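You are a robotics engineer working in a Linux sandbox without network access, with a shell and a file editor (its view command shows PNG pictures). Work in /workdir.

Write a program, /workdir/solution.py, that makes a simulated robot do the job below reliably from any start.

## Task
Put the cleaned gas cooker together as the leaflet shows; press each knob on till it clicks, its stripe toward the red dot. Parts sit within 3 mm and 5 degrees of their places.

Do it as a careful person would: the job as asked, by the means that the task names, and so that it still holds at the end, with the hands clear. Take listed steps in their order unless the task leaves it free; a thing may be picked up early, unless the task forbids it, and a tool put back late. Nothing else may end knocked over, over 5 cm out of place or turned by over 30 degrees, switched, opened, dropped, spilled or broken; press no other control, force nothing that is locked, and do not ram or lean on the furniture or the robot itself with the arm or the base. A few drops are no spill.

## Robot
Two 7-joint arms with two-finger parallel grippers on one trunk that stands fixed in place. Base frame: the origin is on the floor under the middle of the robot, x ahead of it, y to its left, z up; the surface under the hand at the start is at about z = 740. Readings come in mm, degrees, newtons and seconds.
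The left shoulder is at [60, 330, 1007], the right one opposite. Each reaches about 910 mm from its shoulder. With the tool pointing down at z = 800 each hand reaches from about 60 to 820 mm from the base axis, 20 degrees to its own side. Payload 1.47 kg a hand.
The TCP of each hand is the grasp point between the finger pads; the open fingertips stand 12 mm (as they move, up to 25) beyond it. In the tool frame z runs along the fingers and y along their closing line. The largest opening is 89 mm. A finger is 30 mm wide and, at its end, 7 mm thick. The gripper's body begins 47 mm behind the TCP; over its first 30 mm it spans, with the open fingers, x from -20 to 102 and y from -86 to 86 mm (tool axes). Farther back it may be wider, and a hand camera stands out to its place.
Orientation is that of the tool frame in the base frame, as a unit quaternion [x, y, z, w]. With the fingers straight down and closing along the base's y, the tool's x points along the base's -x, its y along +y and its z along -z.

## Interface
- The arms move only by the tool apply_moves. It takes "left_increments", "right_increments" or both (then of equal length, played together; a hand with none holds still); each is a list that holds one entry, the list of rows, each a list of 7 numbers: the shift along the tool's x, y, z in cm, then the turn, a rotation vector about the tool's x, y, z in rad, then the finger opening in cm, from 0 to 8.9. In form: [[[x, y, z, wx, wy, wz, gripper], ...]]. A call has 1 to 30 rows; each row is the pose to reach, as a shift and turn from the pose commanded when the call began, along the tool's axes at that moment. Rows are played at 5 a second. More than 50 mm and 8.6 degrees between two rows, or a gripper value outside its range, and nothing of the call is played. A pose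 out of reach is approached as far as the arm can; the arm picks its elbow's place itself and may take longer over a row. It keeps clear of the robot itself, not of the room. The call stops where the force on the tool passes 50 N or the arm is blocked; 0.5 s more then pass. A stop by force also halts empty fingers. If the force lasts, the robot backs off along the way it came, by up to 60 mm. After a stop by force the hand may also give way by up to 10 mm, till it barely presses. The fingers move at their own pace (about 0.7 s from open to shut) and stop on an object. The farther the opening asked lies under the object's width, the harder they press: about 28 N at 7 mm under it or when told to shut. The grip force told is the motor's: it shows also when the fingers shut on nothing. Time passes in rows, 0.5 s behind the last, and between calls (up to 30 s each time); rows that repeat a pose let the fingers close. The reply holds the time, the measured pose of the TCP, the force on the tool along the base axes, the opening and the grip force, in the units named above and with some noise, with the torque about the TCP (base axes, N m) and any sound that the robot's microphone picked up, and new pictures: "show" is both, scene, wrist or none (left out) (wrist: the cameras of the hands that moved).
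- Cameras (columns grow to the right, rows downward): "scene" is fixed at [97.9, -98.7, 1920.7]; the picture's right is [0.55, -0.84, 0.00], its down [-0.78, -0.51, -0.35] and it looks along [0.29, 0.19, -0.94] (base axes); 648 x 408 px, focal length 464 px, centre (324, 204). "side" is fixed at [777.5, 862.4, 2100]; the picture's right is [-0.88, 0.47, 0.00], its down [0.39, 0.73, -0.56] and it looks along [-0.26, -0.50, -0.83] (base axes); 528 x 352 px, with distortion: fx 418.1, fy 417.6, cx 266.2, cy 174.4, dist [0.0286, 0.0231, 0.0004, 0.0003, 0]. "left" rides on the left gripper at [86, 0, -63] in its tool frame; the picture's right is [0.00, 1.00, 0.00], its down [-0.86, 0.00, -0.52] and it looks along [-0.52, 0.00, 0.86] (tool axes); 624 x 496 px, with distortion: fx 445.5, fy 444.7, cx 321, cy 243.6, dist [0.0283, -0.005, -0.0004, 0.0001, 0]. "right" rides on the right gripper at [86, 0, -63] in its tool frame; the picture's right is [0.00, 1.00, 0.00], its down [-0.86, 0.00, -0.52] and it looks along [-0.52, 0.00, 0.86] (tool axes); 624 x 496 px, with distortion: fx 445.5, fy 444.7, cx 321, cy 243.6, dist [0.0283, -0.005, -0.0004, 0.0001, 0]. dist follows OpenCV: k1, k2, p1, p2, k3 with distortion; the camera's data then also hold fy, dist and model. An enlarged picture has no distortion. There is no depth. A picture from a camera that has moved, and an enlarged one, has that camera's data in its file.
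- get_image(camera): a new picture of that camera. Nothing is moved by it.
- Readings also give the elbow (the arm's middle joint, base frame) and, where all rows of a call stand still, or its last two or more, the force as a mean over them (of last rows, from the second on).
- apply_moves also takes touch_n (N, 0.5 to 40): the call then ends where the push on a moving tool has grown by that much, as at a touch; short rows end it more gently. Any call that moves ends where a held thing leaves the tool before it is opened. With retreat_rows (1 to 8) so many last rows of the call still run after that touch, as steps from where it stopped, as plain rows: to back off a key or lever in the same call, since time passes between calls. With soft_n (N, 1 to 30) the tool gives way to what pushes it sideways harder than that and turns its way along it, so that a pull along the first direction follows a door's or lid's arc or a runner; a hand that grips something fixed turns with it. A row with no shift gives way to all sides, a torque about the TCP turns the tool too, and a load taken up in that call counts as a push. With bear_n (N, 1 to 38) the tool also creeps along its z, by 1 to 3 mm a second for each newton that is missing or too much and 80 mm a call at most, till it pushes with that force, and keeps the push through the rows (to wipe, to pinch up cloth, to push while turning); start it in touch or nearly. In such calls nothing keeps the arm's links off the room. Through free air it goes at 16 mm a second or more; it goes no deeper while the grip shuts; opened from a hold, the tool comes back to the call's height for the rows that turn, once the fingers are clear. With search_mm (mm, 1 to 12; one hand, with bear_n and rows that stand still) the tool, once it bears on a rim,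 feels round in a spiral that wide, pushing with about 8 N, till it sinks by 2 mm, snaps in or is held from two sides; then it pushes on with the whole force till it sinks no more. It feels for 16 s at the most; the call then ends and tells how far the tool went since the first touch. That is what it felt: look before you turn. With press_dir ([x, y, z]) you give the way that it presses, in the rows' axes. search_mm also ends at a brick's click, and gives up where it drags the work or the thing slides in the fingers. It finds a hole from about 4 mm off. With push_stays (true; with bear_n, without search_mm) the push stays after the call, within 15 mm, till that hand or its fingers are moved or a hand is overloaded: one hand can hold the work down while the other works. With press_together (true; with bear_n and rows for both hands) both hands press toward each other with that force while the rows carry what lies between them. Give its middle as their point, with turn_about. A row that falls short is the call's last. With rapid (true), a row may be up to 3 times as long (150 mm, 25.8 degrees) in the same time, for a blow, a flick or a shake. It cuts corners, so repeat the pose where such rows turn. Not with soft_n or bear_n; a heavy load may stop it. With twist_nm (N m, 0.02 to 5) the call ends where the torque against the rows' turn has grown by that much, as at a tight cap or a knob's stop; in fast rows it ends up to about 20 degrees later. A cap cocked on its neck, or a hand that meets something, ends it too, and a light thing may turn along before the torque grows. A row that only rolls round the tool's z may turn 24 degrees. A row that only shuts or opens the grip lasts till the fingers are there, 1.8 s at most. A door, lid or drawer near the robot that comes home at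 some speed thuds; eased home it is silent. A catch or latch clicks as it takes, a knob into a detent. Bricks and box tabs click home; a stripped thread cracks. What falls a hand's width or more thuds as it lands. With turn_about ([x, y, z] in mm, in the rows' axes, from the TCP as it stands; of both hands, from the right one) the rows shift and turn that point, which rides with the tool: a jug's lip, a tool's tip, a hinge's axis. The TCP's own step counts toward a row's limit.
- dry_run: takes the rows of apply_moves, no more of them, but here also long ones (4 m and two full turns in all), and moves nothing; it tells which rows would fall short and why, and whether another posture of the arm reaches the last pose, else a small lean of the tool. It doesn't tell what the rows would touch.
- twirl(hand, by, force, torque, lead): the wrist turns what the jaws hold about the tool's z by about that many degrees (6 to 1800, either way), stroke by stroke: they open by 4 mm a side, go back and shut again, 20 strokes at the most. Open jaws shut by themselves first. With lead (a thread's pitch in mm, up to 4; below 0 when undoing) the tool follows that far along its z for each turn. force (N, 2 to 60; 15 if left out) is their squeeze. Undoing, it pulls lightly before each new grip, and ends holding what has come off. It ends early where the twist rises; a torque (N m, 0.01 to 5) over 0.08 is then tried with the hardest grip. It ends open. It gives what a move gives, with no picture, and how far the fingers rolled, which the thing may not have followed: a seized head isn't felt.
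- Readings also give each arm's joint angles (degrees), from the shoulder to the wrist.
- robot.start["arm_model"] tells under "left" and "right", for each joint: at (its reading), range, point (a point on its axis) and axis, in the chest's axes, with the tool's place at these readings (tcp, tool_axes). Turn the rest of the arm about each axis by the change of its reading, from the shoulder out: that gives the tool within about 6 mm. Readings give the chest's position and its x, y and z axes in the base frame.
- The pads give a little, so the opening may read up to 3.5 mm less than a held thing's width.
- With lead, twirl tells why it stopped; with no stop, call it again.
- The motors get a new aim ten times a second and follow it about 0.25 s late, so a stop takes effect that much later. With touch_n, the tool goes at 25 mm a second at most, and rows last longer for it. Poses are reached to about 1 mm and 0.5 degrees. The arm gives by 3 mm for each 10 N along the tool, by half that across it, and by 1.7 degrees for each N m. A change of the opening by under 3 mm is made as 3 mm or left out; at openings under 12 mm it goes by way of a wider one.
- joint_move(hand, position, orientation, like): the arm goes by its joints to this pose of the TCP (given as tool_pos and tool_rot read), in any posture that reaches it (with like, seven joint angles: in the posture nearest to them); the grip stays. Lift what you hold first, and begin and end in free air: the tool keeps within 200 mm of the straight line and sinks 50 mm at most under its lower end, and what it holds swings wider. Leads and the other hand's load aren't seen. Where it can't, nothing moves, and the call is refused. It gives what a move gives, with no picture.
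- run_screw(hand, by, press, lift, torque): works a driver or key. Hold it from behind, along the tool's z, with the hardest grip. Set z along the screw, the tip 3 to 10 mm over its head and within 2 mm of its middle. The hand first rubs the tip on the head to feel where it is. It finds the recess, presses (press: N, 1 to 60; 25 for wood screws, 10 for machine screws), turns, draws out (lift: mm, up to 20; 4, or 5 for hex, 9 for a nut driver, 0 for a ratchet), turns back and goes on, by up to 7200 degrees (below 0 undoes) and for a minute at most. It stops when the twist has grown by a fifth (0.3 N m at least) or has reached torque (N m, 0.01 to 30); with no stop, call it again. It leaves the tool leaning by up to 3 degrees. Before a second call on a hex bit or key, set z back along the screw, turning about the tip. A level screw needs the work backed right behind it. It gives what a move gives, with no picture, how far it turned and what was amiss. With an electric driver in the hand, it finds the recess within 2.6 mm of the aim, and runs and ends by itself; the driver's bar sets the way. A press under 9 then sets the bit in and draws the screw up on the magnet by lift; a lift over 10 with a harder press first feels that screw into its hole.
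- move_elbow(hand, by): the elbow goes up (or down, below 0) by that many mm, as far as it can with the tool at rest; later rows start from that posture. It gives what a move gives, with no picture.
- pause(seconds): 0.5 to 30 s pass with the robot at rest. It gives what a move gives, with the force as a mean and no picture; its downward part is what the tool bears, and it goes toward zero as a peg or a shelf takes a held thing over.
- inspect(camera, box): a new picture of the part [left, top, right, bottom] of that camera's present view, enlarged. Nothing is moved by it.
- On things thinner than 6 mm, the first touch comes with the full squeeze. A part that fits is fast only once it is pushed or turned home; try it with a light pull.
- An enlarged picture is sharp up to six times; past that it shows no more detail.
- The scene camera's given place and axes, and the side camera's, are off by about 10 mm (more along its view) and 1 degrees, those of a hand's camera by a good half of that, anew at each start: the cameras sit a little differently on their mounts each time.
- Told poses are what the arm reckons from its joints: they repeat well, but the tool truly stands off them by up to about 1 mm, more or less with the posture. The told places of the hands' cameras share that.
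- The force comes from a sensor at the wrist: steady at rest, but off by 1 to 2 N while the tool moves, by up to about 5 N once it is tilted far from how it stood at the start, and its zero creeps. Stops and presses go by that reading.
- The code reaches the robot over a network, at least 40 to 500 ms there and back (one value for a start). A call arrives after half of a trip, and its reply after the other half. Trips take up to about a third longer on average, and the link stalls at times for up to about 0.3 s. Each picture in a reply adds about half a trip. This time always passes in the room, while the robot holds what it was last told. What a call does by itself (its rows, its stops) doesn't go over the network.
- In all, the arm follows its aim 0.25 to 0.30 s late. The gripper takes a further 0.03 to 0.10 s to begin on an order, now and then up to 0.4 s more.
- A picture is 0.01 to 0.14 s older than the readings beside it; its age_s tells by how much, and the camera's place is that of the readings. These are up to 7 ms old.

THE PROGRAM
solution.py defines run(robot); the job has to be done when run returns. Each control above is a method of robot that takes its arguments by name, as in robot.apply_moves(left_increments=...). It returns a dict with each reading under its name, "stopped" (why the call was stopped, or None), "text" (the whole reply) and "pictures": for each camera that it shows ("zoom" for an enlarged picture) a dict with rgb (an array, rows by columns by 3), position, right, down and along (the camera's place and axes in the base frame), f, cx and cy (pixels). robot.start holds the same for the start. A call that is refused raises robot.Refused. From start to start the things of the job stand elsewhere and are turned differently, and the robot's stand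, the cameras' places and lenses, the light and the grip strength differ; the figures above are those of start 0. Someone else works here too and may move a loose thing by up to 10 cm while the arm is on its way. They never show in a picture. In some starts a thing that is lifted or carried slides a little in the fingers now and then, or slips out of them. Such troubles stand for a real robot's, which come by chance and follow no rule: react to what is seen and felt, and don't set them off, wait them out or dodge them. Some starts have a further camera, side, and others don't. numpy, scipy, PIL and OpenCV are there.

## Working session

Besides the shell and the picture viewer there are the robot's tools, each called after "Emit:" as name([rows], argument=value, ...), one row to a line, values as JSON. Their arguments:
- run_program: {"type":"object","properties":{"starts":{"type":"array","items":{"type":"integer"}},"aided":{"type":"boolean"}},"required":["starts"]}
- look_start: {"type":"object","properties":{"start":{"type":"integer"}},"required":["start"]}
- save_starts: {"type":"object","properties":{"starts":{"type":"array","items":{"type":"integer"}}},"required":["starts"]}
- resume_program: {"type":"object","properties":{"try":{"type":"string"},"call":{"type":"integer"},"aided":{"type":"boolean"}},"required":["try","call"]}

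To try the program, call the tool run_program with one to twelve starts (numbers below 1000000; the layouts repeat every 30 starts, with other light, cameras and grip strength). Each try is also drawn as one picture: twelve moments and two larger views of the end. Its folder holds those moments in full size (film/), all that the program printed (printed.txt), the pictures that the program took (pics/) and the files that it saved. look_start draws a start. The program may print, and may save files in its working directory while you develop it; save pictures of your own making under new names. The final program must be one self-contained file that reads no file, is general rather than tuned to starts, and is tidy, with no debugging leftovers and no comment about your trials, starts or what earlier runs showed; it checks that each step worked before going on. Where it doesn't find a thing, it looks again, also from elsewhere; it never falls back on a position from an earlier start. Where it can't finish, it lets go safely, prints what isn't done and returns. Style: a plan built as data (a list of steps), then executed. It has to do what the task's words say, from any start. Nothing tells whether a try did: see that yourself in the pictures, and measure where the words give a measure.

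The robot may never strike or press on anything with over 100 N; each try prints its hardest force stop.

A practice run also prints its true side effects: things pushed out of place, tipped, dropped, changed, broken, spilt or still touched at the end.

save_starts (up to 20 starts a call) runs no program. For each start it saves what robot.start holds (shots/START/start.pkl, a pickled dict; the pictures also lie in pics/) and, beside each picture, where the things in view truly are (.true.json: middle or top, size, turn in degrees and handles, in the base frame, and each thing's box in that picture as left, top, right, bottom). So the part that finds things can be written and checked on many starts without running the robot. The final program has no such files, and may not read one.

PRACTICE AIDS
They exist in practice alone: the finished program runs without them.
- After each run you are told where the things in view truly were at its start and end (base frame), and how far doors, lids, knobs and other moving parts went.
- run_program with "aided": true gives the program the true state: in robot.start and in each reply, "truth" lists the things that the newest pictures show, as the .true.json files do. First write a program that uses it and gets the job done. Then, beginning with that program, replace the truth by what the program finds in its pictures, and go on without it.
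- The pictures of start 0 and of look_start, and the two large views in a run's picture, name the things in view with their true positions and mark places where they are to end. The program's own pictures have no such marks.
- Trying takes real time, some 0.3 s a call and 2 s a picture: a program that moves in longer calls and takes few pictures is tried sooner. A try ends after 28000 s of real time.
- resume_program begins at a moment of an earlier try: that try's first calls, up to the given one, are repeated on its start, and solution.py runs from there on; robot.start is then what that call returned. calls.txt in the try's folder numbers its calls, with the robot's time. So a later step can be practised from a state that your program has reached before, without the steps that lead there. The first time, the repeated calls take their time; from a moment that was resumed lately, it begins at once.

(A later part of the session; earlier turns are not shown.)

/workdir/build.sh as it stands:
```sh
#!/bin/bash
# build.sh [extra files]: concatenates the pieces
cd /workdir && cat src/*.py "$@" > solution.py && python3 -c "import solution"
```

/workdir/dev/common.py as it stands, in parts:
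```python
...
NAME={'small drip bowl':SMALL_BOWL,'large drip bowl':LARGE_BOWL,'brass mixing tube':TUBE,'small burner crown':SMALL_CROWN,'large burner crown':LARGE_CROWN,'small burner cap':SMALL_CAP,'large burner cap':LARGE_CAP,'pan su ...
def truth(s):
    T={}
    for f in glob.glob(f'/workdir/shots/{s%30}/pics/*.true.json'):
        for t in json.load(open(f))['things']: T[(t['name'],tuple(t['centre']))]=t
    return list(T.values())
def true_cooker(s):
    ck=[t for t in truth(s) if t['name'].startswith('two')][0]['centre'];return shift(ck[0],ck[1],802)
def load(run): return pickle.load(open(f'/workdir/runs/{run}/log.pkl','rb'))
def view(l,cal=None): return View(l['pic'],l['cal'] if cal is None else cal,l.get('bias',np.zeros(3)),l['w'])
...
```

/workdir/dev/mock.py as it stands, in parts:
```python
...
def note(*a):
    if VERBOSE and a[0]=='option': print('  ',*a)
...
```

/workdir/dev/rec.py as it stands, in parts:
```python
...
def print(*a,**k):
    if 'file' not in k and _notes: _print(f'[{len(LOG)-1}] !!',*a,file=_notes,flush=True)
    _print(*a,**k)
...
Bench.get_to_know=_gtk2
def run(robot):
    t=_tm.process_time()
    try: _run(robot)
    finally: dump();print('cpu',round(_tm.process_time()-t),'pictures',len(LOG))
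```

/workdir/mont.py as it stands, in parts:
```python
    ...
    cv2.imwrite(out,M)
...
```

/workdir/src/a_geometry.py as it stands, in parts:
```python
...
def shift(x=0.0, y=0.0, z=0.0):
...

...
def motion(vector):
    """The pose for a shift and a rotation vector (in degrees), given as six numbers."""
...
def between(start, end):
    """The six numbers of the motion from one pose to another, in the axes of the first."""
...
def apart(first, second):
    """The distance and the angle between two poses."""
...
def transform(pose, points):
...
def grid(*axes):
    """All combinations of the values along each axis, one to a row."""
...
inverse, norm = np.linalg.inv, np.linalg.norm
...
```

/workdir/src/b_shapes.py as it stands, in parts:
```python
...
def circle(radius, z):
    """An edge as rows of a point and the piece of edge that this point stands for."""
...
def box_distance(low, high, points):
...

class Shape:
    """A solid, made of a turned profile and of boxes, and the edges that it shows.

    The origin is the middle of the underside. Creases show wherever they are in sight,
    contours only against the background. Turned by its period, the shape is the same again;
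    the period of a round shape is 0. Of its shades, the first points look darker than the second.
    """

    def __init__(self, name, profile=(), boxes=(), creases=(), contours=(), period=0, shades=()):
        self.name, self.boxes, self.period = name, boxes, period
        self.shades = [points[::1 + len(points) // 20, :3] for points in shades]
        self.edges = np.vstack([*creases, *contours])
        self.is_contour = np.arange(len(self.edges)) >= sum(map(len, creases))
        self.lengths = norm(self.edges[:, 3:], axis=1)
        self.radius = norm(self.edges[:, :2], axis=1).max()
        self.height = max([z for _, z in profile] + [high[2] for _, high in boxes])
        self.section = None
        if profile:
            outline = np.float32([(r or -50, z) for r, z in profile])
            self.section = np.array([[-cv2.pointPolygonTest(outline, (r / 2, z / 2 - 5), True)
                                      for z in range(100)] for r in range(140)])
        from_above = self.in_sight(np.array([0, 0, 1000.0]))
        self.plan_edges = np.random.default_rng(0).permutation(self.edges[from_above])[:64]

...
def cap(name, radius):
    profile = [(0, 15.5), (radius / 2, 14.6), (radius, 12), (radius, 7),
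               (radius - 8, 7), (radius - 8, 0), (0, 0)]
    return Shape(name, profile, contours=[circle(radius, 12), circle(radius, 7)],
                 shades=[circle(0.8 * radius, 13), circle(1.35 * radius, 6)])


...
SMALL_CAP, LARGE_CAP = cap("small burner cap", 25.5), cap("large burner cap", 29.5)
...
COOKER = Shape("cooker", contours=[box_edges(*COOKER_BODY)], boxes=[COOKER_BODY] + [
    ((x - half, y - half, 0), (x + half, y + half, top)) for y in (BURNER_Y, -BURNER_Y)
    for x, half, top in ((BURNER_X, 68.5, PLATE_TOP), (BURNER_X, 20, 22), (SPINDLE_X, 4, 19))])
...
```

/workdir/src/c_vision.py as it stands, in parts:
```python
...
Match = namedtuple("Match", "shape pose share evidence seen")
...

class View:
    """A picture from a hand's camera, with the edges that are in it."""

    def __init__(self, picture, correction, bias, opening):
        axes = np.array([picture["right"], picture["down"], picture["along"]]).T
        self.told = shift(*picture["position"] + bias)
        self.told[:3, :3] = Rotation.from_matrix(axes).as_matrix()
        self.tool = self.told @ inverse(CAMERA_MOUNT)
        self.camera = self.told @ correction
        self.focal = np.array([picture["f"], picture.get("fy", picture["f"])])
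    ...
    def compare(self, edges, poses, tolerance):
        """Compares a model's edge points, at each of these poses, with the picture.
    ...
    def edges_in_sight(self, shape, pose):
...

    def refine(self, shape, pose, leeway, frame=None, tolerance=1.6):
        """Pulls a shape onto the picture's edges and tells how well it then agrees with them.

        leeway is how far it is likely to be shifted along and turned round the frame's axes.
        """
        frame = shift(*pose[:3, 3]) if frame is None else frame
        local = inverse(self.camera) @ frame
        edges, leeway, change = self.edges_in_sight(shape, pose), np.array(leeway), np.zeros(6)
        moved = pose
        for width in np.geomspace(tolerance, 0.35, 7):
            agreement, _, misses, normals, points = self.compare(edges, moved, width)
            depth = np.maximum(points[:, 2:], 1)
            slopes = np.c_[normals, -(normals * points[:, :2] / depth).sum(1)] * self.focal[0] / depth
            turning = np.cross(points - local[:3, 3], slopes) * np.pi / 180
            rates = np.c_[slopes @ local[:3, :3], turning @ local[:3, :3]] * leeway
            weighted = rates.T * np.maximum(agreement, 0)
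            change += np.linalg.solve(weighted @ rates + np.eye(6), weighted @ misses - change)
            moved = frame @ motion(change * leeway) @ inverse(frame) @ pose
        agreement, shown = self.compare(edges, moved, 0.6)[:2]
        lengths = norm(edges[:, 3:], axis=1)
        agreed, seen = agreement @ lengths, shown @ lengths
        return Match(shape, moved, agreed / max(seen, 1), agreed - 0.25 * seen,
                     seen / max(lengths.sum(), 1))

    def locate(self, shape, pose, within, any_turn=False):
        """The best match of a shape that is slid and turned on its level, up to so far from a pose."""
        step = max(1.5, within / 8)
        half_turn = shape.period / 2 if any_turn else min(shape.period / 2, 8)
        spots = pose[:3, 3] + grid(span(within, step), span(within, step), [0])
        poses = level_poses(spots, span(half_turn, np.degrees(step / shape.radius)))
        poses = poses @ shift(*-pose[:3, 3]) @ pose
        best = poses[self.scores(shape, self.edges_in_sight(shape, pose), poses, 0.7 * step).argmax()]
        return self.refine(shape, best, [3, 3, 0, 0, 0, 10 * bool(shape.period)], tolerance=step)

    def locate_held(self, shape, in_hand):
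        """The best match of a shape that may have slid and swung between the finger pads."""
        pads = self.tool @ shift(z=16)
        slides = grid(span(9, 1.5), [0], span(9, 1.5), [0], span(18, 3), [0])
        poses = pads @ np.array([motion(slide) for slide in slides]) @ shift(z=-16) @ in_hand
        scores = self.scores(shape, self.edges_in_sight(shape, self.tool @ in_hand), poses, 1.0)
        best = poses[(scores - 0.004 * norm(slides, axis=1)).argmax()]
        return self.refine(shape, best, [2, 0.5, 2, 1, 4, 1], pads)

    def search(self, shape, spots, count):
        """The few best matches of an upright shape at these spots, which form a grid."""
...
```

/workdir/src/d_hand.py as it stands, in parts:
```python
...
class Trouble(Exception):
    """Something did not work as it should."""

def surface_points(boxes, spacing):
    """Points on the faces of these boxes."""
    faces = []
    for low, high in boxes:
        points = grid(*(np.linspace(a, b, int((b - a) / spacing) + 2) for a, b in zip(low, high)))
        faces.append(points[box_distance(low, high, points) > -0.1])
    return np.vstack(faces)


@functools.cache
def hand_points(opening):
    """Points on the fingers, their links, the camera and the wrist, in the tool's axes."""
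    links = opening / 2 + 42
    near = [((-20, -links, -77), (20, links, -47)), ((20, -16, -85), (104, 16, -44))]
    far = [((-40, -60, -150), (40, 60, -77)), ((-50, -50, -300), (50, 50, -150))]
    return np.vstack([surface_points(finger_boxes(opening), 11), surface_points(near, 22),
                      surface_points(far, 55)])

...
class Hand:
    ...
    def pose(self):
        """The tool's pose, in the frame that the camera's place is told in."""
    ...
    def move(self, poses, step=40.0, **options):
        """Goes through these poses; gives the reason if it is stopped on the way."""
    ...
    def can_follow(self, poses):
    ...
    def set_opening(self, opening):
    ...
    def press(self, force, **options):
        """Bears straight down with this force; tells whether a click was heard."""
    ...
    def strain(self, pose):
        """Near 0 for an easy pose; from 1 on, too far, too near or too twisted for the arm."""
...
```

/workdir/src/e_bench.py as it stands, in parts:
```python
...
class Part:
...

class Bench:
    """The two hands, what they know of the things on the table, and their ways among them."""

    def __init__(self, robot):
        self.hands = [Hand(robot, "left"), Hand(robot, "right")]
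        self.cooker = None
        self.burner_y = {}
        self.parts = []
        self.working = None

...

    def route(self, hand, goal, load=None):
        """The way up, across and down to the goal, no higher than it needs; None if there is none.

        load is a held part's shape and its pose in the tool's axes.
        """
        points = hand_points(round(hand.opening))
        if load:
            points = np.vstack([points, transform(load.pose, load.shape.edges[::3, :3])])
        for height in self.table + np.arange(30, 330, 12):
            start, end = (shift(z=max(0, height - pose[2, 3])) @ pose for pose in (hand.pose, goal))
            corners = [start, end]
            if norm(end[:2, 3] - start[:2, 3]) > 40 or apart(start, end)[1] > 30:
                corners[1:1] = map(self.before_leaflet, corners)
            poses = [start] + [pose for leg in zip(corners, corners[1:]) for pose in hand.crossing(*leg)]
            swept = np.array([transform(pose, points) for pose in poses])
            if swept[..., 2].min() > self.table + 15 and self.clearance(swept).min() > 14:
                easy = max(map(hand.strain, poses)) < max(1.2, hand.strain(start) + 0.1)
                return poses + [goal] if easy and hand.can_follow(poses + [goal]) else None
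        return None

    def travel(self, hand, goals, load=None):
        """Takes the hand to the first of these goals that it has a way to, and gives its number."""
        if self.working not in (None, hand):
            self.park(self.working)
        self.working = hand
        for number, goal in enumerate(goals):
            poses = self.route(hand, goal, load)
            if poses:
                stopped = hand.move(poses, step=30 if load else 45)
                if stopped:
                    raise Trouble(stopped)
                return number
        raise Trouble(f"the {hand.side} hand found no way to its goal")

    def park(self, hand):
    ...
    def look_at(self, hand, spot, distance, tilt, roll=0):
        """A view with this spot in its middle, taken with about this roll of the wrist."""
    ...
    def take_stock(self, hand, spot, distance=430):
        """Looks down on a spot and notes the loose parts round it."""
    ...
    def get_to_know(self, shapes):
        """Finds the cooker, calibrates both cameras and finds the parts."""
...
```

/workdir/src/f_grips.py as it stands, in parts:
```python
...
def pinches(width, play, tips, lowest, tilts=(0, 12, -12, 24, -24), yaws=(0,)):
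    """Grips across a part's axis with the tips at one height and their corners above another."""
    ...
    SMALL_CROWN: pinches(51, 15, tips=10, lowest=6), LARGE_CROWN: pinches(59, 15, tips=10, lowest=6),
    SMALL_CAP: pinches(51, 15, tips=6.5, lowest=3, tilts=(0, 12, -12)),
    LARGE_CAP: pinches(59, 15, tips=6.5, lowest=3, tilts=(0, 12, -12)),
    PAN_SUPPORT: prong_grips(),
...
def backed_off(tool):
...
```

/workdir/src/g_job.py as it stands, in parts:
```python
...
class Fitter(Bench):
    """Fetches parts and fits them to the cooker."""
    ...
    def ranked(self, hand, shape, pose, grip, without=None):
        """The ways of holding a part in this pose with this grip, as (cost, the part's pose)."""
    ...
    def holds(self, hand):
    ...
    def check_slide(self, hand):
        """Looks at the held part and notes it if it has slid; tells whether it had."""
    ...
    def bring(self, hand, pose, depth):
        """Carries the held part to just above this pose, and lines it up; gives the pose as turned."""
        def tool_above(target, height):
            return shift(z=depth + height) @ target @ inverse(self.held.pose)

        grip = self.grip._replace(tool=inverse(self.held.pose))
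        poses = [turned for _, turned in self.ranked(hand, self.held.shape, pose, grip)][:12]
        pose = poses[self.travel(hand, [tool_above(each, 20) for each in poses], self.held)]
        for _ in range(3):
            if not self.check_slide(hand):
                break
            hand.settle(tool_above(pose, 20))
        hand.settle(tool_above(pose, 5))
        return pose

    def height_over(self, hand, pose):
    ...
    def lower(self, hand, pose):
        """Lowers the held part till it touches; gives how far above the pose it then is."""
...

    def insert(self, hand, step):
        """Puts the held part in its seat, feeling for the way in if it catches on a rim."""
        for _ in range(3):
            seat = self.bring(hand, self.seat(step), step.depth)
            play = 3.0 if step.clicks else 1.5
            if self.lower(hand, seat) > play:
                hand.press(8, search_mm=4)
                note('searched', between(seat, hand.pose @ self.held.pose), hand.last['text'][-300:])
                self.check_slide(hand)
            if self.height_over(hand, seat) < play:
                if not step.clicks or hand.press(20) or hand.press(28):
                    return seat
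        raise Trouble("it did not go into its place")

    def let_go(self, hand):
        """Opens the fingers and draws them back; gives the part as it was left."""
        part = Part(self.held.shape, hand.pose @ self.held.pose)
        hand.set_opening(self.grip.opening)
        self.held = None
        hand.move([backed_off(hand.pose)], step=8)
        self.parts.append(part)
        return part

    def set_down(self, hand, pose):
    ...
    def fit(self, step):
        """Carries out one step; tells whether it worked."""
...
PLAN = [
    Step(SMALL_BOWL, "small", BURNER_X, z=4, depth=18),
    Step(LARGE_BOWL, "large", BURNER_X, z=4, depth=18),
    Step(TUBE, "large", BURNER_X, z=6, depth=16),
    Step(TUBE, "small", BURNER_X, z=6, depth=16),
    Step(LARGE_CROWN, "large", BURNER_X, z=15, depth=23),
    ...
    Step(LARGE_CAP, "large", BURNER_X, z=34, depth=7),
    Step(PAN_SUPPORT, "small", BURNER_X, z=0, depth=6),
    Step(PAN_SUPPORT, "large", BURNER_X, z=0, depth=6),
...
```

View /workdir/start0/pics/000_scene.png

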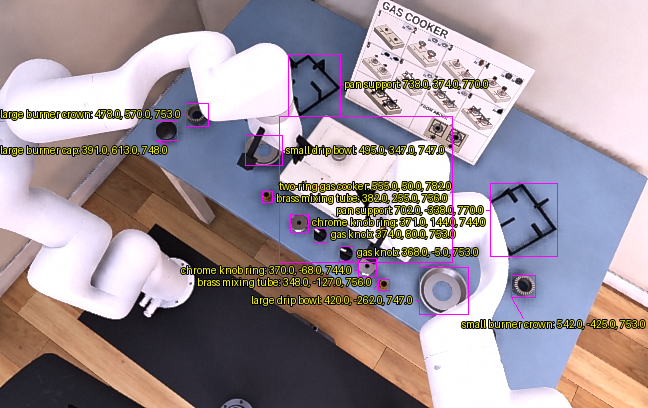

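```bash
cd /workdir/dev && time python3 mock.py "range(20)"; cat ../runs/013_start0/notes.txt | head -120
```

```text
0 ok relays 0 failed routes 0 11
1 ok relays 1 failed routes 0 10
2 ok relays 0 failed routes 0 10
3 ok relays 1 failed routes 0 10
4 ok relays 1 failed routes 0 12
5 ok relays 0 failed routes 0 8
6 ok relays 0 failed routes 0 9
7 ok relays 0 failed routes 0 9
8 ok relays 0 failed routes 0 9
9 ok relays 0 failed routes 0 10
10 ok relays 0 failed routes 0 8
11 ok relays 0 failed routes 0 9
12 ok relays 0 failed routes 0 11
13 ok relays 0 failed routes 0 11
14 ok relays 1 failed routes 0 11
15 ok relays 0 failed routes 0 9
16 ok relays 1 failed routes 0 7
17 ok relays 0 failed routes 0 8
18 ok relays 0 failed routes 0 10
19 ok relays 0 failed routes 0 10
[21] cooker [554.5  49.6 802.4] -0.11 {'small': 100, 'large': -100} [(array([ 1.4, -0.2, -8.9, -0. , -0.5,  0.6]), array([0., 0., 0.]), array([ 0. , -0.3,  0.2])), (array([-6.7,  1.6,  5.6, -0.6,  0.2, -0.1]), array([-1.9, -1.2, -0.1]), array([-1. , -0.6,  0.2]))] 14
[21] option small drip bowl left True [495.2 346.8 740.4] 0
[22] see small drip bowl share 0.85 seen 0.89 [-0.3  0.3  0.   0.   0.  -0. ]
[23] see small drip bowl share 0.85 seen 0.84 [-0.3  0.4  0.   0.   0.  -0. ]
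[23] gripped 5.6 [ 0.8  0.2  0.3  0.4 -0.2  0.2]
[23] !! small drip bowl: the left hand found no way to its goal
[24] held small drip bowl share 0.85 seen 0.81 [-0.3  0.2 -0.5 -0.2 -0.1 -0. ]
[24] lowered [ 0.4 -0.2  0.6 -0.   0.  -0. ] [0.5, 0.0, -0.1]
[24] option small drip bowl left True [495.2 346.8 740.4] 0
[25] see small drip bowl share 0.86 seen 0.89 [-0. -0.  0.  0.  0. -0.]
[26] see small drip bowl share 0.84 seen 0.84 [ 0.1 -0.   0.   0.   0.  -0. ]
[26] gripped 5.6 [-0.9  0.3  0.4  0.  -0.1 -0.3]
[26] !! small drip bowl: the left hand found no way to its goal
[27] held small drip bowl share 0.88 seen 0.81 [ 0.6 -0.4  0.3 -1.1  1.  -0.6]
[27] lowered [-0.   0.5  0.5  0.   0.  -0. ] [0.7, 0.0, -0.3]
[27] option small drip bowl left True [495.2 346.8 740.4] 0
[28] see small drip bowl share 0.86 seen 0.88 [ 0.9  0.9  0.   0.   0.  -0. ]
[29] see small drip bowl share 0.85 seen 0.84 [-0.1 -0.1  0.   0.   0.  -0. ]
[29] gripped 5.6 [-0.3  0.1  0.1 -0.  -0.1  0.2]
[30] held small drip bowl share 0.86 seen 0.81 [ 0.1 -0.1  0.6 -1.   0.5 -0.5]
[30] lowered [ 0.3  0.2  0.1  0.1 -0.3 -0.1] [0.2, 0.1, 0.3]
[31] seat0 small drip bowl share 0.73 seen 0.88 [ 0.7 -0.   0.   0.   0.  -0. ]
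[31] seat1 small drip bowl share 0.74 seen 0.88 [ 0.6 -0.2 -0.2 -0.1 -0.2 -0. ]
[31] option large drip bowl right True [ 419.7 -261.4  740.4] 0
[32] see large drip bowl share 0.82 seen 0.89 [-0.4  0.9  0.   0.   0.  -0. ]
[33] see large drip bowl share 0.81 seen 0.88 [ 0.2  0.3  0.   0.   0.  -0. ]
[33] gripped 4.8 [-1.   0.1  0.1 -0.  -0.1 -0.1]
[34] held large drip bowl share 0.79 seen 0.80 [ 1.1 -0.4 -0.6  0.2  0.3 -0.3]
[34] lowered [-1.2  0.2  0.4 -0.1 -0.  -0.3] [-0.1, 0.2, 0.9]
[35] seat0 large drip bowl share 0.73 seen 0.89 [ 0.2 -0.   0.   0.   0.  -0. ]
[35] seat1 large drip bowl share 0.74 seen 0.89 [ 0.2 -0.1 -0.1 -0.   0.1 -0. ]
[35] option mixing tube right True [ 347.5 -126.8  740.4] 0.0
[36] see mixing tube share 0.84 seen 1.00 [-0.  -0.4  0.   0.   0.  -0. ]
[37] see mixing tube share 0.89 seen 1.00 [ 0.   0.1  0.   0.   0.  -0. ]
[37] gripped 19.6 [-0.4  0.  -0.2 -0.2  0.1 -0. ]
[38] held mixing tube share 0.91 seen 0.59 [-0.8 -0.  -0.7 -0.1  0.1  0.1]
[38] lowered [ 0.5  0.3  2.5 -0.1  0.1  0.1] [0.2, -0.3, 0.9]
[38] searched [-1.5 -0.3  3.7  0.1 -1.5  0.7] he right tool went since the first touch: [-2.6, -2.7, 1.1]
chest position: [-0.2, -0.1, 1006.9]
chest axes: [[1.0, -0.0001, 0.0001], [0.0001, 1.0, 0.0], [-0.0001, 0.0, 1.0]]
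stopped in row 5 (right hand): it sank and bears again, or is held from two sides; the commanded pose is now the measured one
[39] held mixing tube share 0.80 seen 0.58 [ 2.2  0.7 -2.8  1.2 -4.6  0.1]
[40] seat0 mixing tube share 0.78 seen 1.00 [-1.1 -0.1  0.   0.   0.  -0. ]
[40] seat1 mixing tube share 0.79 seen 1.00 [-1.1 -0.1 -0.4 -0.  -0.4  0. ]
[40] option mixing tube left True [381.6 255.1 740.4] 0.0
[41] see mixing tube share 0.81 seen 1.00 [-0.1 -0.3  0.   0.   0.   0. ]
[42] see mixing tube share 0.87 seen 1.00 [0.1 0.  0.  0.  0.  0. ]
[42] gripped 19.6 [ 0.3  0.   0.1 -0.   0.   0.2]
[43] held mixing tube share 0.87 seen 0.60 [-1.2  0.3 -1.1  0.   0.2  0.1]
[44] held mixing tube share 0.90 seen 0.60 [0.1 0.  0.1 0.  0.  0. ]
[44] lowered [ 0.1  0.3 -1.2  0.2  0.3 -0.1] [0.4, 0.1, 0.3]
[45] seat0 mixing tube share 0.73 seen 1.00 [0.9 0.2 0.  0.  0.  0. ]
[45] seat1 mixing tube share 0.74 seen 1.00 [ 0.5  0.3 -0.7  0.3 -0.1  0. ]
[45] option large burner crown left True [478.1 570.1 740.4] 0.0
[46] see large burner crown share 0.85 seen 1.00 [-0.2 -0.2  0.   0.   0.   0.1]
[47] see large burner crown share 0.86 seen 1.00 [-0.3  0.1  0.   0.   0.   0. ]
[47] gripped 58.0 [-0.5  0.   0.6 -0.1  0.2  0.1]
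[48] held large burner crown share 0.81 seen 0.85 [-0.5  0.3 -0.5 -0.1 -0.  -0.1]
[48] lowered [ 0.6 -0.5  0.1  0.1 -0.1 -0.1] [0.6, -0.2, 0.4]
[49] seat0 large burner crown share 0.86 seen 1.00 [ 0.8 -0.1  0.   0.   0.  -0.2]
[49] seat1 large burner crown share 0.87 seen 1.00 [ 0.5 -0.1 -0.5  0.  -0.  -0.2]
[49] option small burner crown right True [ 541.  -425.1  740.4] 1.0
[50] see small burner crown share 0.89 seen 1.00 [-0.3 -0.6  0.   0.   0.   0. ]
[51] see small burner crown share 0.88 seen 1.00 [ 0.2 -0.3  0.   0.   0.   0. ]
[51] gripped 50.8 [ 0.9 -0.  -0.   0.2 -0.2  0. ]
[52] held small burner crown share 0.84 seen 0.85 [-0.6  0.2 -0.7 -0.1  0.2 -0. ]
[52] lowered [ 1.   0.4  0.  -0.1 -0.2 -0.2] [0.1, -0.9, 1.4]
[53] seat0 small burner crown share 0.89 seen 1.00 [ 0.7  0.3  0.   0.   0.  -0.2]
[53] seat1 small burner crown share 0.91 seen 1.00 [ 0.4  0.3 -0.6 -0.  -0.  -0.2]
[53] option small burner cap right True [ 380.1 -400.5  740.4] 1.0
[54] see small burner cap share 0.80 seen 1.00 [ 0.3 -0.3  0.   0.   0.   0. ]
[55] see small burner cap share 0.80 seen 1.00 [-0.1  0.1  0.   0.   0.   0. ]
[55] gripped 50.8 [ 0.7 -0.  -0.2 -0.1 -0.1  0.3]
[55] !! small burner cap: stopped in row 10 (right hand): the held thing left the tool; the commanded pose is now the measured one
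[56] option small burner cap right True [ 411.1 -321.8  740.4] 1.0
[57] see small burner cap share 0.72 seen 1.00 [ 0.1 -0.1  0.   0.   0.   0. ]
[58] see small burner cap share 0.77 seen 1.00 [0.  0.2 0.  0.  0.  0. ]
[58] gripped 50.8 [-0.3 -0.  -0.   0.4  0.1 -0.4]
[59] held small burner cap share 0.92 seen 0.75 [-1.   0.1 -0.1  0.5 -4.4  0.1]
[60] held small burner cap share 0.79 seen 0.72 [ 0.3 -0.   0.3 -0.1 -0.5  0.1]
[60] lowered [ 0.2  0.7  0.5  0.2 -0.4  0.1] [0.1, -0.6, 1.3]
[61] seat0 small burner cap share 0.69 seen 1.00 [1.3 0.8 0.  0.  0.  0. ]
[61] seat1 small burner cap share 0.71 seen 1.00 [ 1.7  1.  -0.2  1.3 -1.5 -0. ]
[61] option large burner cap left True [390.7 612.7 740.4] 0.0
[62] see large burner cap share 0.51 seen 1.00 [-2.7 -0.2  0.   0.   0.  -0. ]
[63] see large burner cap share 0.76 seen 1.00 [ 2.1  0.2  0.   0.   0.  -0. ]
[63] gripped 58.8 [ 2.1  0.   0.7 -0.1 -0.2 -0. ]
[63] !! large burner cap: stopped in row 29 (left hand): the held thing left the tool; the commanded pose is now the measured one
[84] !! large burner cap: it was not found
[105] !! large burner cap: it was not found
[126] !! large burner cap: it was not found
[147] !! large burner cap: it was not found
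[168] !! large burner cap: it was not found
[189] !! large burner cap: it was not found
[210] !! large burner cap: it was not found
[211] !! Not done: the large burner cap of the large burner
[211] !! Not done: the pan support of the small burner
[211] !! Not done: the pan support of the large burner
[211] !! Not done: the knob ring of the large burner
[211] !! Not done: the knob ring of the small burner
[211] !! Not done: the knob of the small burner
[211] !! Not done: the knob of the large burner
[211] !! cpu 954 pictures 212
real	3m14.805s
user	3m8.390s
sys	0m0.226s
```

```bash
cd /workdir/dev && cat > q.py <<'E'
from common import *
for s in range(20):
    c=true_cooker(s)[:2,3]
    print(s,c,[(t['name'],np.round(np.array(t['centre'][:2])-c),t['size'],t['yaw']) for t in truth(s) if t['name'] not in NAME and not t['name'].startswith('two')],[(np.round(np.array(t['centre'][:2])-c).tolist()) for t in truth(s) if t['name']=='pan support'])
print(np.__version__)
E
python3 q.py; cat ../runs/013_start0/printed.txt | tail -30; ls ../runs/013_start0
```

```text
0 [555.  50.] [] [[183.0, 324.0], [147.0, -388.0]]
1 [605. 100.] [] [[185.0, 327.0], [148.0, -342.0]]
2 [555.  50.] [] [[102.0, 344.0], [71.0, -392.0]]
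3 [655.  50.] [] [[52.0, 327.0], [128.0, -358.0]]
4 [605. 150.] [] [[76.0, 355.0], [145.0, -377.0]]
5 [555.  50.] [] [[169.0, 363.0], [79.0, -426.0]]
6 [455. 100.] [('gas cooker leaflet', array([322., -33.]), [420.0, 193.0, 265.0], -89.0)] [[146.0, 344.0], [101.0, -363.0]]
7 [555. 100.] [] [[153.0, 384.0], [150.0, -369.0]]
8 [605. 100.] [] [[125.0, 365.0], [140.0, -343.0]]
9 [505. 150.] [] [[101.0, 425.0], [10.0, -394.0]]
10 [655.   0.] [] [[128.0, 333.0], [189.0, -361.0]]
11 [505. 100.] [] [[212.0, 345.0], [190.0, -328.0]]
12 [455.   0.] [('gas cooker leaflet', array([299., -29.]), [420.0, 193.0, 265.0], -94.0)] [[203.0, 374.0], [115.0, -373.0]]
13 [605. -50.] [] [[79.0, 377.0], [103.0, -319.0]]
14 [555. 150.] [] [[76.0, 327.0], [167.0, -385.0]]
15 [455. 100.] [('gas cooker leaflet', array([316., -29.]), [420.0, 193.0, 265.0], -89.0)] [[117.0, 326.0], [237.0, -354.0]]
16 [655.  50.] [] [[175.0, 344.0], [164.0, -390.0]]
17 [605.   0.] [] [[104.0, 297.0], [135.0, -341.0]]
18 [505.  50.] [('gas cooker leaflet', array([298., -13.]), [420.0, 193.0, 265.0], -88.0)] [[198.0, 362.0], [127.0, -343.0]]
19 [555. 100.] [] [[201.0, 406.0], [139.0, -362.0]]
2.3.5
small drip bowl: the left hand found no way to its goal
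small drip bowl: the left hand found no way to its goal
small burner cap: stopped in row 10 (right hand): the held thing left the tool; the commanded pose is now the measured one
large burner cap: stopped in row 29 (left hand): the held thing left the tool; the commanded pose is now the measured one
large burner cap: it was not found
large burner cap: it was not found
large burner cap: it was not found
large burner cap: it was not found
large burner cap: it was not found
large burner cap: it was not found
large burner cap: it was not found
Not done: the large burner cap of the large burner
Not done: the pan support of the small burner
Not done: the pan support of the large burner
Not done: the knob ring of the large burner
Not done: the knob ring of the small burner
Not done: the knob of the small burner
Not done: the knob of the large burner
cpu 954 pictures 212
calls.txt
film
film.png
log.pkl
notes.txt
pics
printed.txt
solution.py
```

```bash
cd /workdir && python3 - <<'E'
import re
def sub(f,a,b):
    s=open(f).read(); assert s.count(a)==1,(f,a,s.count(a)); open(f,'w').write(s.replace(a,b))
# skin
sub('src/d_hand.py','''def surface_points(boxes, spacing):
    """Points on the faces of these boxes."""
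    faces = []
    for low, high in boxes:
        points = grid(*(np.linspace(a, b, int((b - a) / spacing) + 2) for a, b in zip(low, high)))
        faces.append(points[box_distance(low, high, points) > -0.1])
    return np.vstack(faces)


''','')
sub('src/b_shapes.py','''class Shape:
''','''def surface_points(boxes, spacing):
    """Points on the faces of these boxes."""
    faces = [np.zeros((0, 3))]
    for low, high in boxes:
        points = grid(*(np.linspace(a, b, int((b - a) / spacing) + 2) for a, b in zip(low, high)))
        faces.append(points[box_distance(low, high, points) > -0.1])
    return np.vstack(faces)


def turned_points(profile):
    """Points on the surface that this profile sweeps round the z axis."""
    return [circle(*at)[:, :3] for start, end in zip(profile, [*profile[1:], *profile[:1]])
            for at in np.linspace(start, end, int(norm(np.subtract(end, start)) / 3) + 1, endpoint=False)]


class Shape:
''')
sub('src/b_shapes.py','''        self.section = None
''','''        self.skin = np.vstack([surface_points(boxes, 3), *turned_points(profile)])
        self.section = None
''')
sub('src/b_shapes.py','''    return Shape(name, profile, contours=[circle(radius, 12), circle(radius, 7)],
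''','''    return Shape(name, profile, creases=[circle(radius, 12)], contours=[circle(radius, 7)],
''')
sub('src/e_bench.py','''class Bench:
''','''class Relief:
    """The height of the table and of the things on it, each widened by a margin."""
    CELL = 3.0

    def __init__(self, table, things, margin):
        points = np.vstack([transform(thing.pose, thing.shape.skin) for thing in things] + [(0, 0, 0)])
        border = margin + 3 * self.CELL
        self.corner = points[:, :2].min(0) - border
        self.heights = np.full(np.int32((np.ptp(points[:, :2], axis=0) + 2 * border) / self.CELL), table)
        np.maximum.at(self.heights, self.cells(points), points[:, 2])
        self.heights = ndimage.maximum_filter(self.heights, 1 + 2 * round(margin / self.CELL))

    def cells(self, points):
        cells = np.int32((points[..., :2] - self.corner) / self.CELL + 0.5)
        return tuple(np.moveaxis(np.clip(cells, 0, np.subtract(self.heights.shape, 1)), -1, 0))

    def lift(self, points):
        """How far each set of points has to be raised to rest on the relief."""
        return (self.heights[self.cells(points)] - points[..., 2]).max(-1)


class Bench:
''')
s=open('src/e_bench.py').read()
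a=s.index('    def route(');b=s.index('    def travel(')
s=s[:a]+'''    def relief(self, margin):
        cooker = [] if self.cooker is None else [Part(COOKER, self.cooker)]
        return Relief(self.table, cooker + self.parts, margin)

    def route(self, hand, goal, load=None):
        """The way up, across and down to the goal, or None if the arm has none.

        load is a held part, with its pose in the tool's axes; it is carried no higher than needed.
        """
        corners = [hand.pose, goal]
        if norm(goal[:2, 3] - hand.pose[:2, 3]) > 40 or apart(*corners)[1] > 30:
            corners[1:1] = map(self.before_leaflet, corners)
        poses = np.array([hand.pose, *itertools.chain(*map(hand.crossing, corners, corners[1:]))])
        points = hand_points(round(hand.opening))
        if load:
            points = np.vstack([points, transform(load.pose, load.shape.skin[::7])])
            poses[1:-1, 2, 3] = poses[:, 2, 3].min()
        swept = np.array([transform(pose, points) for pose in poses])
        over_table = self.table + (36 if load else 72) - swept[..., 2].min(1)
        heights = poses[:, 2, 3] + np.max([over_table, self.relief(15).lift(swept) + 14], 0).clip(0)
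        along = np.r_[0, np.cumsum(norm(np.diff(poses[:, :2, 3], axis=0), axis=1))]
        poses[:, 2, 3] = (heights - (np.abs(along - along[:, None]) - 30).clip(0)).max(1)
        poses = [*poses, goal]
        easy = max(map(hand.strain, poses)) < max(1.2, hand.strain(poses[0]) + 0.1)
        return poses if easy and hand.can_follow(poses) else None

'''+s[b:]
open('src/e_bench.py','w').write(s)
sub('src/f_grips.py','''    SMALL_CAP: pinches(51, 15, tips=6.5, lowest=3, tilts=(0, 12, -12)),
    LARGE_CAP: pinches(59, 15, tips=6.5, lowest=3, tilts=(0, 12, -12)),''','''    SMALL_CAP: pinches(51, 15, tips=4, lowest=2, tilts=(0, 8, -8)),
    LARGE_CAP: pinches(59, 15, tips=4, lowest=2, tilts=(0, 8, -8)),''')
sub('src/g_job.py','''        grip = self.grip._replace(tool=inverse(self.held.pose))
        poses = [turned for _, turned in self.ranked(hand, self.held.shape, pose, grip)][:12]
''','''        poses = [turned for _, turned in self.ranked(hand, self.held.shape, pose, self.grip)][:12]
''')
E
grep -n "def check_seat" -A14 src/g_job.py | head -5
```

```text
153:    def check_seat(self, hand, part, seat):
154-        view = hand.look()
155-        match = view.locate(part.shape, seat, 4)
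156-        note('seat0', part.shape.name, match, seat)
157-        match = view.refine(part.shape, match.pose, [1, 1, 1, 3, 3, 3 * bool(part.shape.period)])
```

```bash
cd /workdir && python3 - <<'E'
def sub(f,a,b):
    s=open(f).read(); assert s.count(a)==1,(f,a,s.count(a)); open(f,'w').write(s.replace(a,b))
s=open('src/c_vision.py').read()
a=s.index('    def refine(');b=s.index('    def locate(')
s=s[:a]+'''    def pull(self, edges, pose, frame, tolerance):
        """How the misses of edges change with a motion in this frame, the misses and their weights."""
        agreement, _, misses, normals, points = self.compare(edges, pose, tolerance)
        local, depth = inverse(self.camera) @ frame, np.maximum(points[:, 2:], 1)
        slopes = np.c_[normals, -(normals * points[:, :2] / depth).sum(1)] * self.focal[0] / depth
        turning = np.cross(points - local[:3, 3], slopes) * np.pi / 180
        return np.c_[slopes @ local[:3, :3], turning @ local[:3, :3], misses, agreement.clip(0)]

'''+s[b:]
s=s.replace("return self.refine(shape, best, [3, 3, 0, 0, 0, 10 * bool(shape.period)], tolerance=step)","return refine([self], shape, best, [3, 3, 0, 0, 0, 10 * bool(shape.period)], tolerance=step)")
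s=s.replace("return self.refine(shape, best, [2, 0.5, 2, 1, 4, 1], pads)","return refine([self], shape, best, [2, 0.5, 2, 1, 4, 1], pads)")
s=s.replace('''class View:
''','''def refine(views, shape, pose, leeway, frame=None, tolerance=1.6):
    """Pulls a shape onto the edges in these views and tells how well it then agrees with them.

    leeway is how far it is likely to be shifted along and turned round the frame's axes.
    """
    frame = shift(*pose[:3, 3]) if frame is None else frame
    sights = [(view, view.edges_in_sight(shape, pose)) for view in views]
    change, moved = np.zeros(6), pose
    for width in np.geomspace(tolerance, 0.35, 7):
        pulls = np.vstack([view.pull(edges, moved, frame, width) for view, edges in sights])
        rates, misses, weights = pulls[:, :6] * leeway, pulls[:, 6], pulls[:, 7]
        weighted = rates.T * weights
        change += np.linalg.solve(weighted @ rates + np.eye(6), weighted @ misses - change)
        moved = frame @ motion(change * leeway) @ inverse(frame) @ pose
    lengths = np.concatenate([norm(edges[:, 3:], axis=1) for _, edges in sights])
    agreed, seen = np.hstack([view.compare(edges, moved, 0.6)[:2] for view, edges in sights]) @ lengths
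    return Match(shape, moved, agreed / max(seen, 1), agreed - 0.25 * seen, seen / max(lengths.sum(), 1))


class View:
''')
open('src/c_vision.py','w').write(s)
sub('src/g_job.py','view.refine(part.shape,','refine([view], part.shape,')
E
cat >> dev/stat.py <<'E'

# ---- statistics only: picture every drop, and go on without what is not found upright on the table
def _recover(self, step):
    hand = self.working
    if self.holds(hand):
        self.set_down(hand, self.taken_from)
        return
    spot = hand.pose[:3, 3]
    dropped = self.held is not None
    if dropped:
        note('DROP', step.shape.name, (hand.pose @ self.held.pose)[:3, 3], 'from', self.taken_from[:3, 3], 'w', hand.opening)
        hand.set_opening(self.grip.opening)
        self.held = None
    hand.move([backed_off(hand.pose)], step=8)
    if dropped:
        level = self.table + self.relief(3).lift(np.array([[*spot[:2], self.table]]))
        for tilt, roll in ((10, -70), (10, 70)):
            with contextlib.suppress(Trouble):
                self.look_at(hand, np.r_[spot[:2], level], 300, tilt, roll)
                note('dropview', [(t['name'], t['centre'], t['size'], t.get('yaw')) for t in hand.last.get('truth', []) if step.shape.name.split()[-1] in t['name']])
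    self.take_stock(hand, spot, 330)
Fitter.recover = _recover
Fitter.search = lambda self, shapes, viewpoints: Bench.search(self, shapes, viewpoints) if len(shapes) > 1 else None
def run(robot):
    fitter = Fitter(robot)
    fitter.get_to_know([step.shape for step in PLAN])
    for step in PLAN:
        try:
            if not fitter.fit(step): print('Not done', step.shape.name, step.burner)
        except Trouble as e:
            print('Stopped', e); break
    with contextlib.suppress(Trouble): fitter.park(fitter.working)
E
python3 - <<'E'
s=open('/workdir/dev/stat.py').read()
s=s.replace("def run(robot):","ATTEMPTS=4\ndef run(robot):")
open('/workdir/dev/stat.py','w').write(s)
E
cd dev && time python3 mock.py "[0,1,6]" && cd .. && ./build.sh dev/stat.py dev/rec.py
```

```text
0 ok relays 0 failed routes 0 8
1 ok relays 1 failed routes 0 9
6 ok relays 0 failed routes 0 9
real	0m28.150s
user	0m27.848s
sys	0m0.152s
```

```bash
cd /workdir && python3 - <<'E'
s=open('src/g_job.py').read()
a=s.index('    def insert(');b=s.index('    def let_go(')
s=s[:a]+'''    def insert(self, hand, step):
        """Puts the held part in its seat, feeling for the way in if it catches on a rim."""
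        on_rim = min(step.depth - 2, 5)
        for _ in range(3):
            seat = self.bring(hand, self.seat(step), step.depth)
            if self.lower(hand, seat) > 1.5:
                self.check_slide(hand)
            if self.height_over(hand, seat) > on_rim:
                hand.press(8, search_mm=4)
                note('searched', between(seat, hand.pose @ self.held.pose), hand.last['text'][-300:])
                self.check_slide(hand)
            if self.height_over(hand, seat) < on_rim:
                if not step.clicks or hand.press(20) or hand.press(28):
                    note('in', between(seat, hand.pose @ self.held.pose), hand.last.get('heard'))
                    return seat
        raise Trouble("it did not go into its place")

'''+s[b:]
s=s.replace("z=0, depth=6)","z=0, depth=4)").replace("tool_above(pose, 5)","tool_above(pose, 6)")
open('src/g_job.py','w').write(s)
E
./build.sh dev/stat.py dev/rec.py
```

```text
(no output)
```

Emit:
run_program(starts=[0,1,2,3], aided=true)

```text
start 0: the program ran to its end; ended at 841 s after 456 calls; force stops 0; side effects: none; picture: runs/014_start0/film.png
truly, at the start (base frame, mm): small drip bowl middle [495.0, 347.0, 747.0], turned -126.0 degrees; brass mixing tube middle [382.0, 255.0, 756.0], turned 70.0 degrees; small burner crown middle [542.0, -425.0, 753.0], turned 146.0 degrees; small burner cap middle [381.0, -400.0, 748.0], turned -67.0 degrees; pan support middle [738.0, 374.0, 770.0], turned 72.0 degrees; chrome knob ring middle [371.0, 144.0, 744.0], turned -14.0 degrees; large drip bowl middle [420.0, -262.0, 747.0], turned -128.0 degrees; brass mixing tube middle [348.0, -127.0, 756.0], turned 137.0 degrees; large burner crown middle [478.0, 570.0, 753.0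], turned 82.0 degrees; large burner cap middle [391.0, 613.0, 748.0], turned 156.0 degrees; pan support middle [702.0, -338.0, 770.0], turned -28.0 degrees; chrome knob ring middle [370.0, -68.0, 744.0], turned -90.0 degrees; gas knob middle [374.0, 80.0, 753.0], turned -1.0 degrees; gas knob middle [368.0, -5.0, 753.0], turned 7.0 degrees; two-ring gas cooker middle [555.0, 50.0, 782.0], turned -90.0 degrees
truly, at the end (base frame, mm): small drip bowl middle [574.0, 150.0, 813.0], turned -161.0 degrees; brass mixing tube middle [574.0, 150.0, 824.0], turned 46.0 degrees; small burner crown middle [574.0, 150.0, 830.0], turned -168.0 degrees; small burner cap middle [574.0, 151.0, 844.0], turned -5.0 degrees; pan support middle [574.0, 151.0, 832.0], turned 90.0 degrees; chrome knob ring middle [461.0, 151.0, 806.0], turned 22.0 degrees; large drip bowl middle [573.0, -49.0, 813.0], turned -104.0 degrees; brass mixing tube middle [573.0, -49.0, 824.0], turned 138.0 degrees; large burner crown middle [573.0, -51.0, 830.0], turned 34.0 degrees; large burner cap middle [572.0, -51.0, 844.0], turned 27.0 degrees; pan support middle [573.0, -50.0, 832.0], turned 0.0 degrees; chrome knob ring middle [461.0, -50.0, 806.0], turned 19.0 degrees; gas knob middle [461.0, 150.0, 824.0], turned -90.0 degrees; gas knob middle [461.0, -50.0, 824.0], turned -94.0 degrees
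small burner cap: stopped in row 15 (right hand): the held thing left the tool; the commanded pose is now the measured one
large burner cap: stopped in row 15 (left hand): the held thing left the tool; the commanded pose is now the measured one
cpu 83 pictures 96

start 1: the program ran to its end; ended at 768 s after 404 calls; force stops 0; side effects: none; picture: runs/014_start1/film.png
truly, at the start (base frame, mm): small drip bowl middle [554.0, 423.0, 747.0], turned -124.0 degrees; brass mixing tube middle [433.0, 307.0, 756.0], turned 22.0 degrees; small burner crown middle [637.0, -416.0, 753.0], turned 170.0 degrees; small burner cap middle [416.0, -394.0, 748.0], turned -57.0 degrees; pan support middle [790.0, 427.0, 770.0], turned 104.0 degrees; chrome knob ring middle [412.0, 226.0, 744.0], turned -92.0 degrees; large drip bowl middle [465.0, -199.0, 747.0], turned -63.0 degrees; brass mixing tube middle [427.0, -80.0, 756.0], turned 105.0 degrees; large burner crown middle [553.0, 562.0, 753.0], turned -83.0 degrees; large burner cap middle [434.0, 555.0, 748.0], turned -64.0 degrees; pan support middle [753.0, -242.0, 770.0], turned -23.0 degrees; chrome knob ring middle [411.0, -13.0, 744.0], turned -85.0 degrees; gas knob middle [414.0, 146.0, 753.0], turned -174.0 degrees; gas knob middle [440.0, 90.0, 753.0], turned 1.0 degrees; two-ring gas cooker middle [605.0, 100.0, 782.0], turned -90.0 degrees
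truly, at the end (base frame, mm): small drip bowl middle [624.0, 199.0, 813.0], turned -160.0 degrees; brass mixing tube middle [623.0, 200.0, 824.0], turned -14.0 degrees; small burner crown middle [623.0, 199.0, 830.0], turned -141.0 degrees; small burner cap middle [623.0, 200.0, 844.0], turned 110.0 degrees; pan support middle [623.0, 200.0, 832.0], turned 90.0 degrees; chrome knob ring middle [511.0, 200.0, 806.0], turned 27.0 degrees; large drip bowl middle [623.0, 0.0, 813.0], turned -50.0 degrees; brass mixing tube middle [623.0, -1.0, 824.0], turned 117.0 degrees; large burner crown middle [623.0, 0.0, 830.0], turned -135.0 degrees; large burner cap middle [623.0, 0.0, 844.0], turned -136.0 degrees; pan support middle [623.0, 0.0, 832.0], turned 0.0 degrees; chrome knob ring middle [511.0, 0.0, 806.0], turned 35.0 degrees; gas knob middle [511.0, 200.0, 824.0], turned -90.0 degrees; gas knob middle [511.0, 0.0, 824.0], turned -89.0 degrees
cpu 71 pictures 84

start 2: the program ran to its end; ended at 730 s after 377 calls; force stops 0; side effects: none; picture: runs/014_start2/film.png
truly, at the start (base frame, mm): small drip bowl middle [469.0, 323.0, 747.0], turned 97.0 degrees; brass mixing tube middle [356.0, -65.0, 756.0], turned -86.0 degrees; small burner crown middle [516.0, -486.0, 753.0], turned -92.0 degrees; small burner cap middle [412.0, -413.0, 748.0], turned -151.0 degrees; pan support middle [657.0, 394.0, 770.0], turned -116.0 degrees; chrome knob ring middle [352.0, 217.0, 744.0], turned 142.0 degrees; large drip bowl middle [403.0, -267.0, 747.0], turned 96.0 degrees; brass mixing tube middle [376.0, -131.0, 756.0], turned 125.0 degrees; large burner crown middle [488.0, 491.0, 753.0], turned -24.0 degrees; large burner cap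 middle [357.0, 584.0, 748.0], turned 132.0 degrees; pan support middle [626.0, -342.0, 770.0], turned -163.0 degrees; chrome knob ring middle [342.0, -10.0, 744.0], turned -3.0 degrees; gas knob middle [320.0, 76.0, 753.0], turned -79.0 degrees; gas knob middle [380.0, 71.0, 753.0], turned -128.0 degrees; two-ring gas cooker middle [555.0, 50.0, 782.0], turned -90.0 degrees
truly, at the end (base frame, mm): small drip bowl middle [574.0, 149.0, 813.0], turned 61.0 degrees; brass mixing tube middle [574.0, 150.0, 824.0], turned -74.0 degrees; small burner crown middle [574.0, 150.0, 830.0], turned -39.0 degrees; small burner cap middle [573.0, 150.0, 844.0], turned -90.0 degrees; pan support middle [573.0, 150.0, 832.0], turned -89.0 degrees; chrome knob ring middle [462.0, 151.0, 806.0], turned -98.0 degrees; large drip bowl middle [573.0, -50.0, 813.0], turned 120.0 degrees; brass mixing tube middle [573.0, -50.0, 824.0], turned 137.0 degrees; large burner crown middle [572.0, -50.0, 830.0], turned -68.0 degrees; large burner cap middle [572.0, -51.0, 844.0], turned 60.0 degrees; pan support middle [573.0, -50.0, 832.0], turned 180.0 degrees; chrome knob ring middle [461.0, -50.0, 806.0], turned -40.0 degrees; gas knob middle [461.0, -50.0, 824.0], turned -91.0 degrees; gas knob middle [461.0, 150.0, 824.0], turned -90.0 degrees
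cpu 68 pictures 78

start 3: the program ran to its end; ended at 950 s after 489 calls; force stops 0; side effects: none; picture: runs/014_start3/film.png
truly, at the start (base frame, mm): small drip bowl middle [491.0, 355.0, 747.0], turned 84.0 degrees; brass mixing tube middle [444.0, 242.0, 756.0], turned -88.0 degrees; small burner crown middle [488.0, -490.0, 753.0], turned 144.0 degrees; small burner cap middle [640.0, -409.0, 748.0], turned -63.0 degrees; pan support middle [707.0, 377.0, 770.0], turned -117.0 degrees; chrome knob ring middle [450.0, 187.0, 744.0], turned -177.0 degrees; large drip bowl middle [541.0, -255.0, 747.0], turned -19.0 degrees; brass mixing tube middle [555.0, -423.0, 756.0], turned 106.0 degrees; large burner crown middle [489.0, 506.0, 753.0], turned 106.0 degrees; large burner cap middle [586.0, 529.0, 748.0], turned 172.0 degrees; pan support middle [783.0, -308.0, 770.0], turned -90.0 degrees; chrome knob ring middle [472.0, -64.0, 744.0], turned -122.0 degrees; gas knob middle [453.0, 94.0, 753.0], turned -176.0 degrees; gas knob middle [450.0, 31.0, 753.0], turned 96.0 degrees; two-ring gas cooker middle [655.0, 50.0, 782.0], turned -90.0 degrees
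truly, at the end (base frame, mm): small drip bowl middle [673.0, 150.0, 813.0], turned 48.0 degrees; brass mixing tube middle [673.0, -50.0, 824.0], turned -104.0 degrees; small burner crown middle [673.0, 151.0, 830.0], turned -154.0 degrees; small burner cap middle [559.0, 49.0, 810.0], turned 35.0 degrees; pan support middle [674.0, 151.0, 832.0], turned -90.0 degrees; chrome knob ring middle [561.0, 150.0, 806.0], turned -140.0 degrees; large drip bowl middle [673.0, -49.0, 813.0], turned 5.0 degrees; brass mixing tube middle [673.0, 151.0, 824.0], turned 154.0 degrees; large burner crown middle [674.0, -49.0, 832.0], turned 58.0 degrees; large burner cap middle [674.0, -48.0, 846.0], turned 114.0 degrees; pan support middle [673.0, -49.0, 832.0], turned -89.0 degrees; chrome knob ring middle [562.0, -50.0, 806.0], turned 10.0 degrees; gas knob middle [561.0, 150.0, 824.0], turned -89.0 degrees; gas knob middle [561.0, -50.0, 824.0], turned -89.0 degrees
large burner crown: it is not where it was seen
large burner crown: stopped in row 10 (left hand): the held thing left the tool; the commanded pose is now the measured one
small burner cap: stopped in row 5 (left hand): the held thing left the tool; the commanded pose is now the measured one
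small burner cap: it was not found
small burner cap: it was not found
Not done small burner cap small
large burner cap: it does not sit right
cpu 92 pictures 107
```

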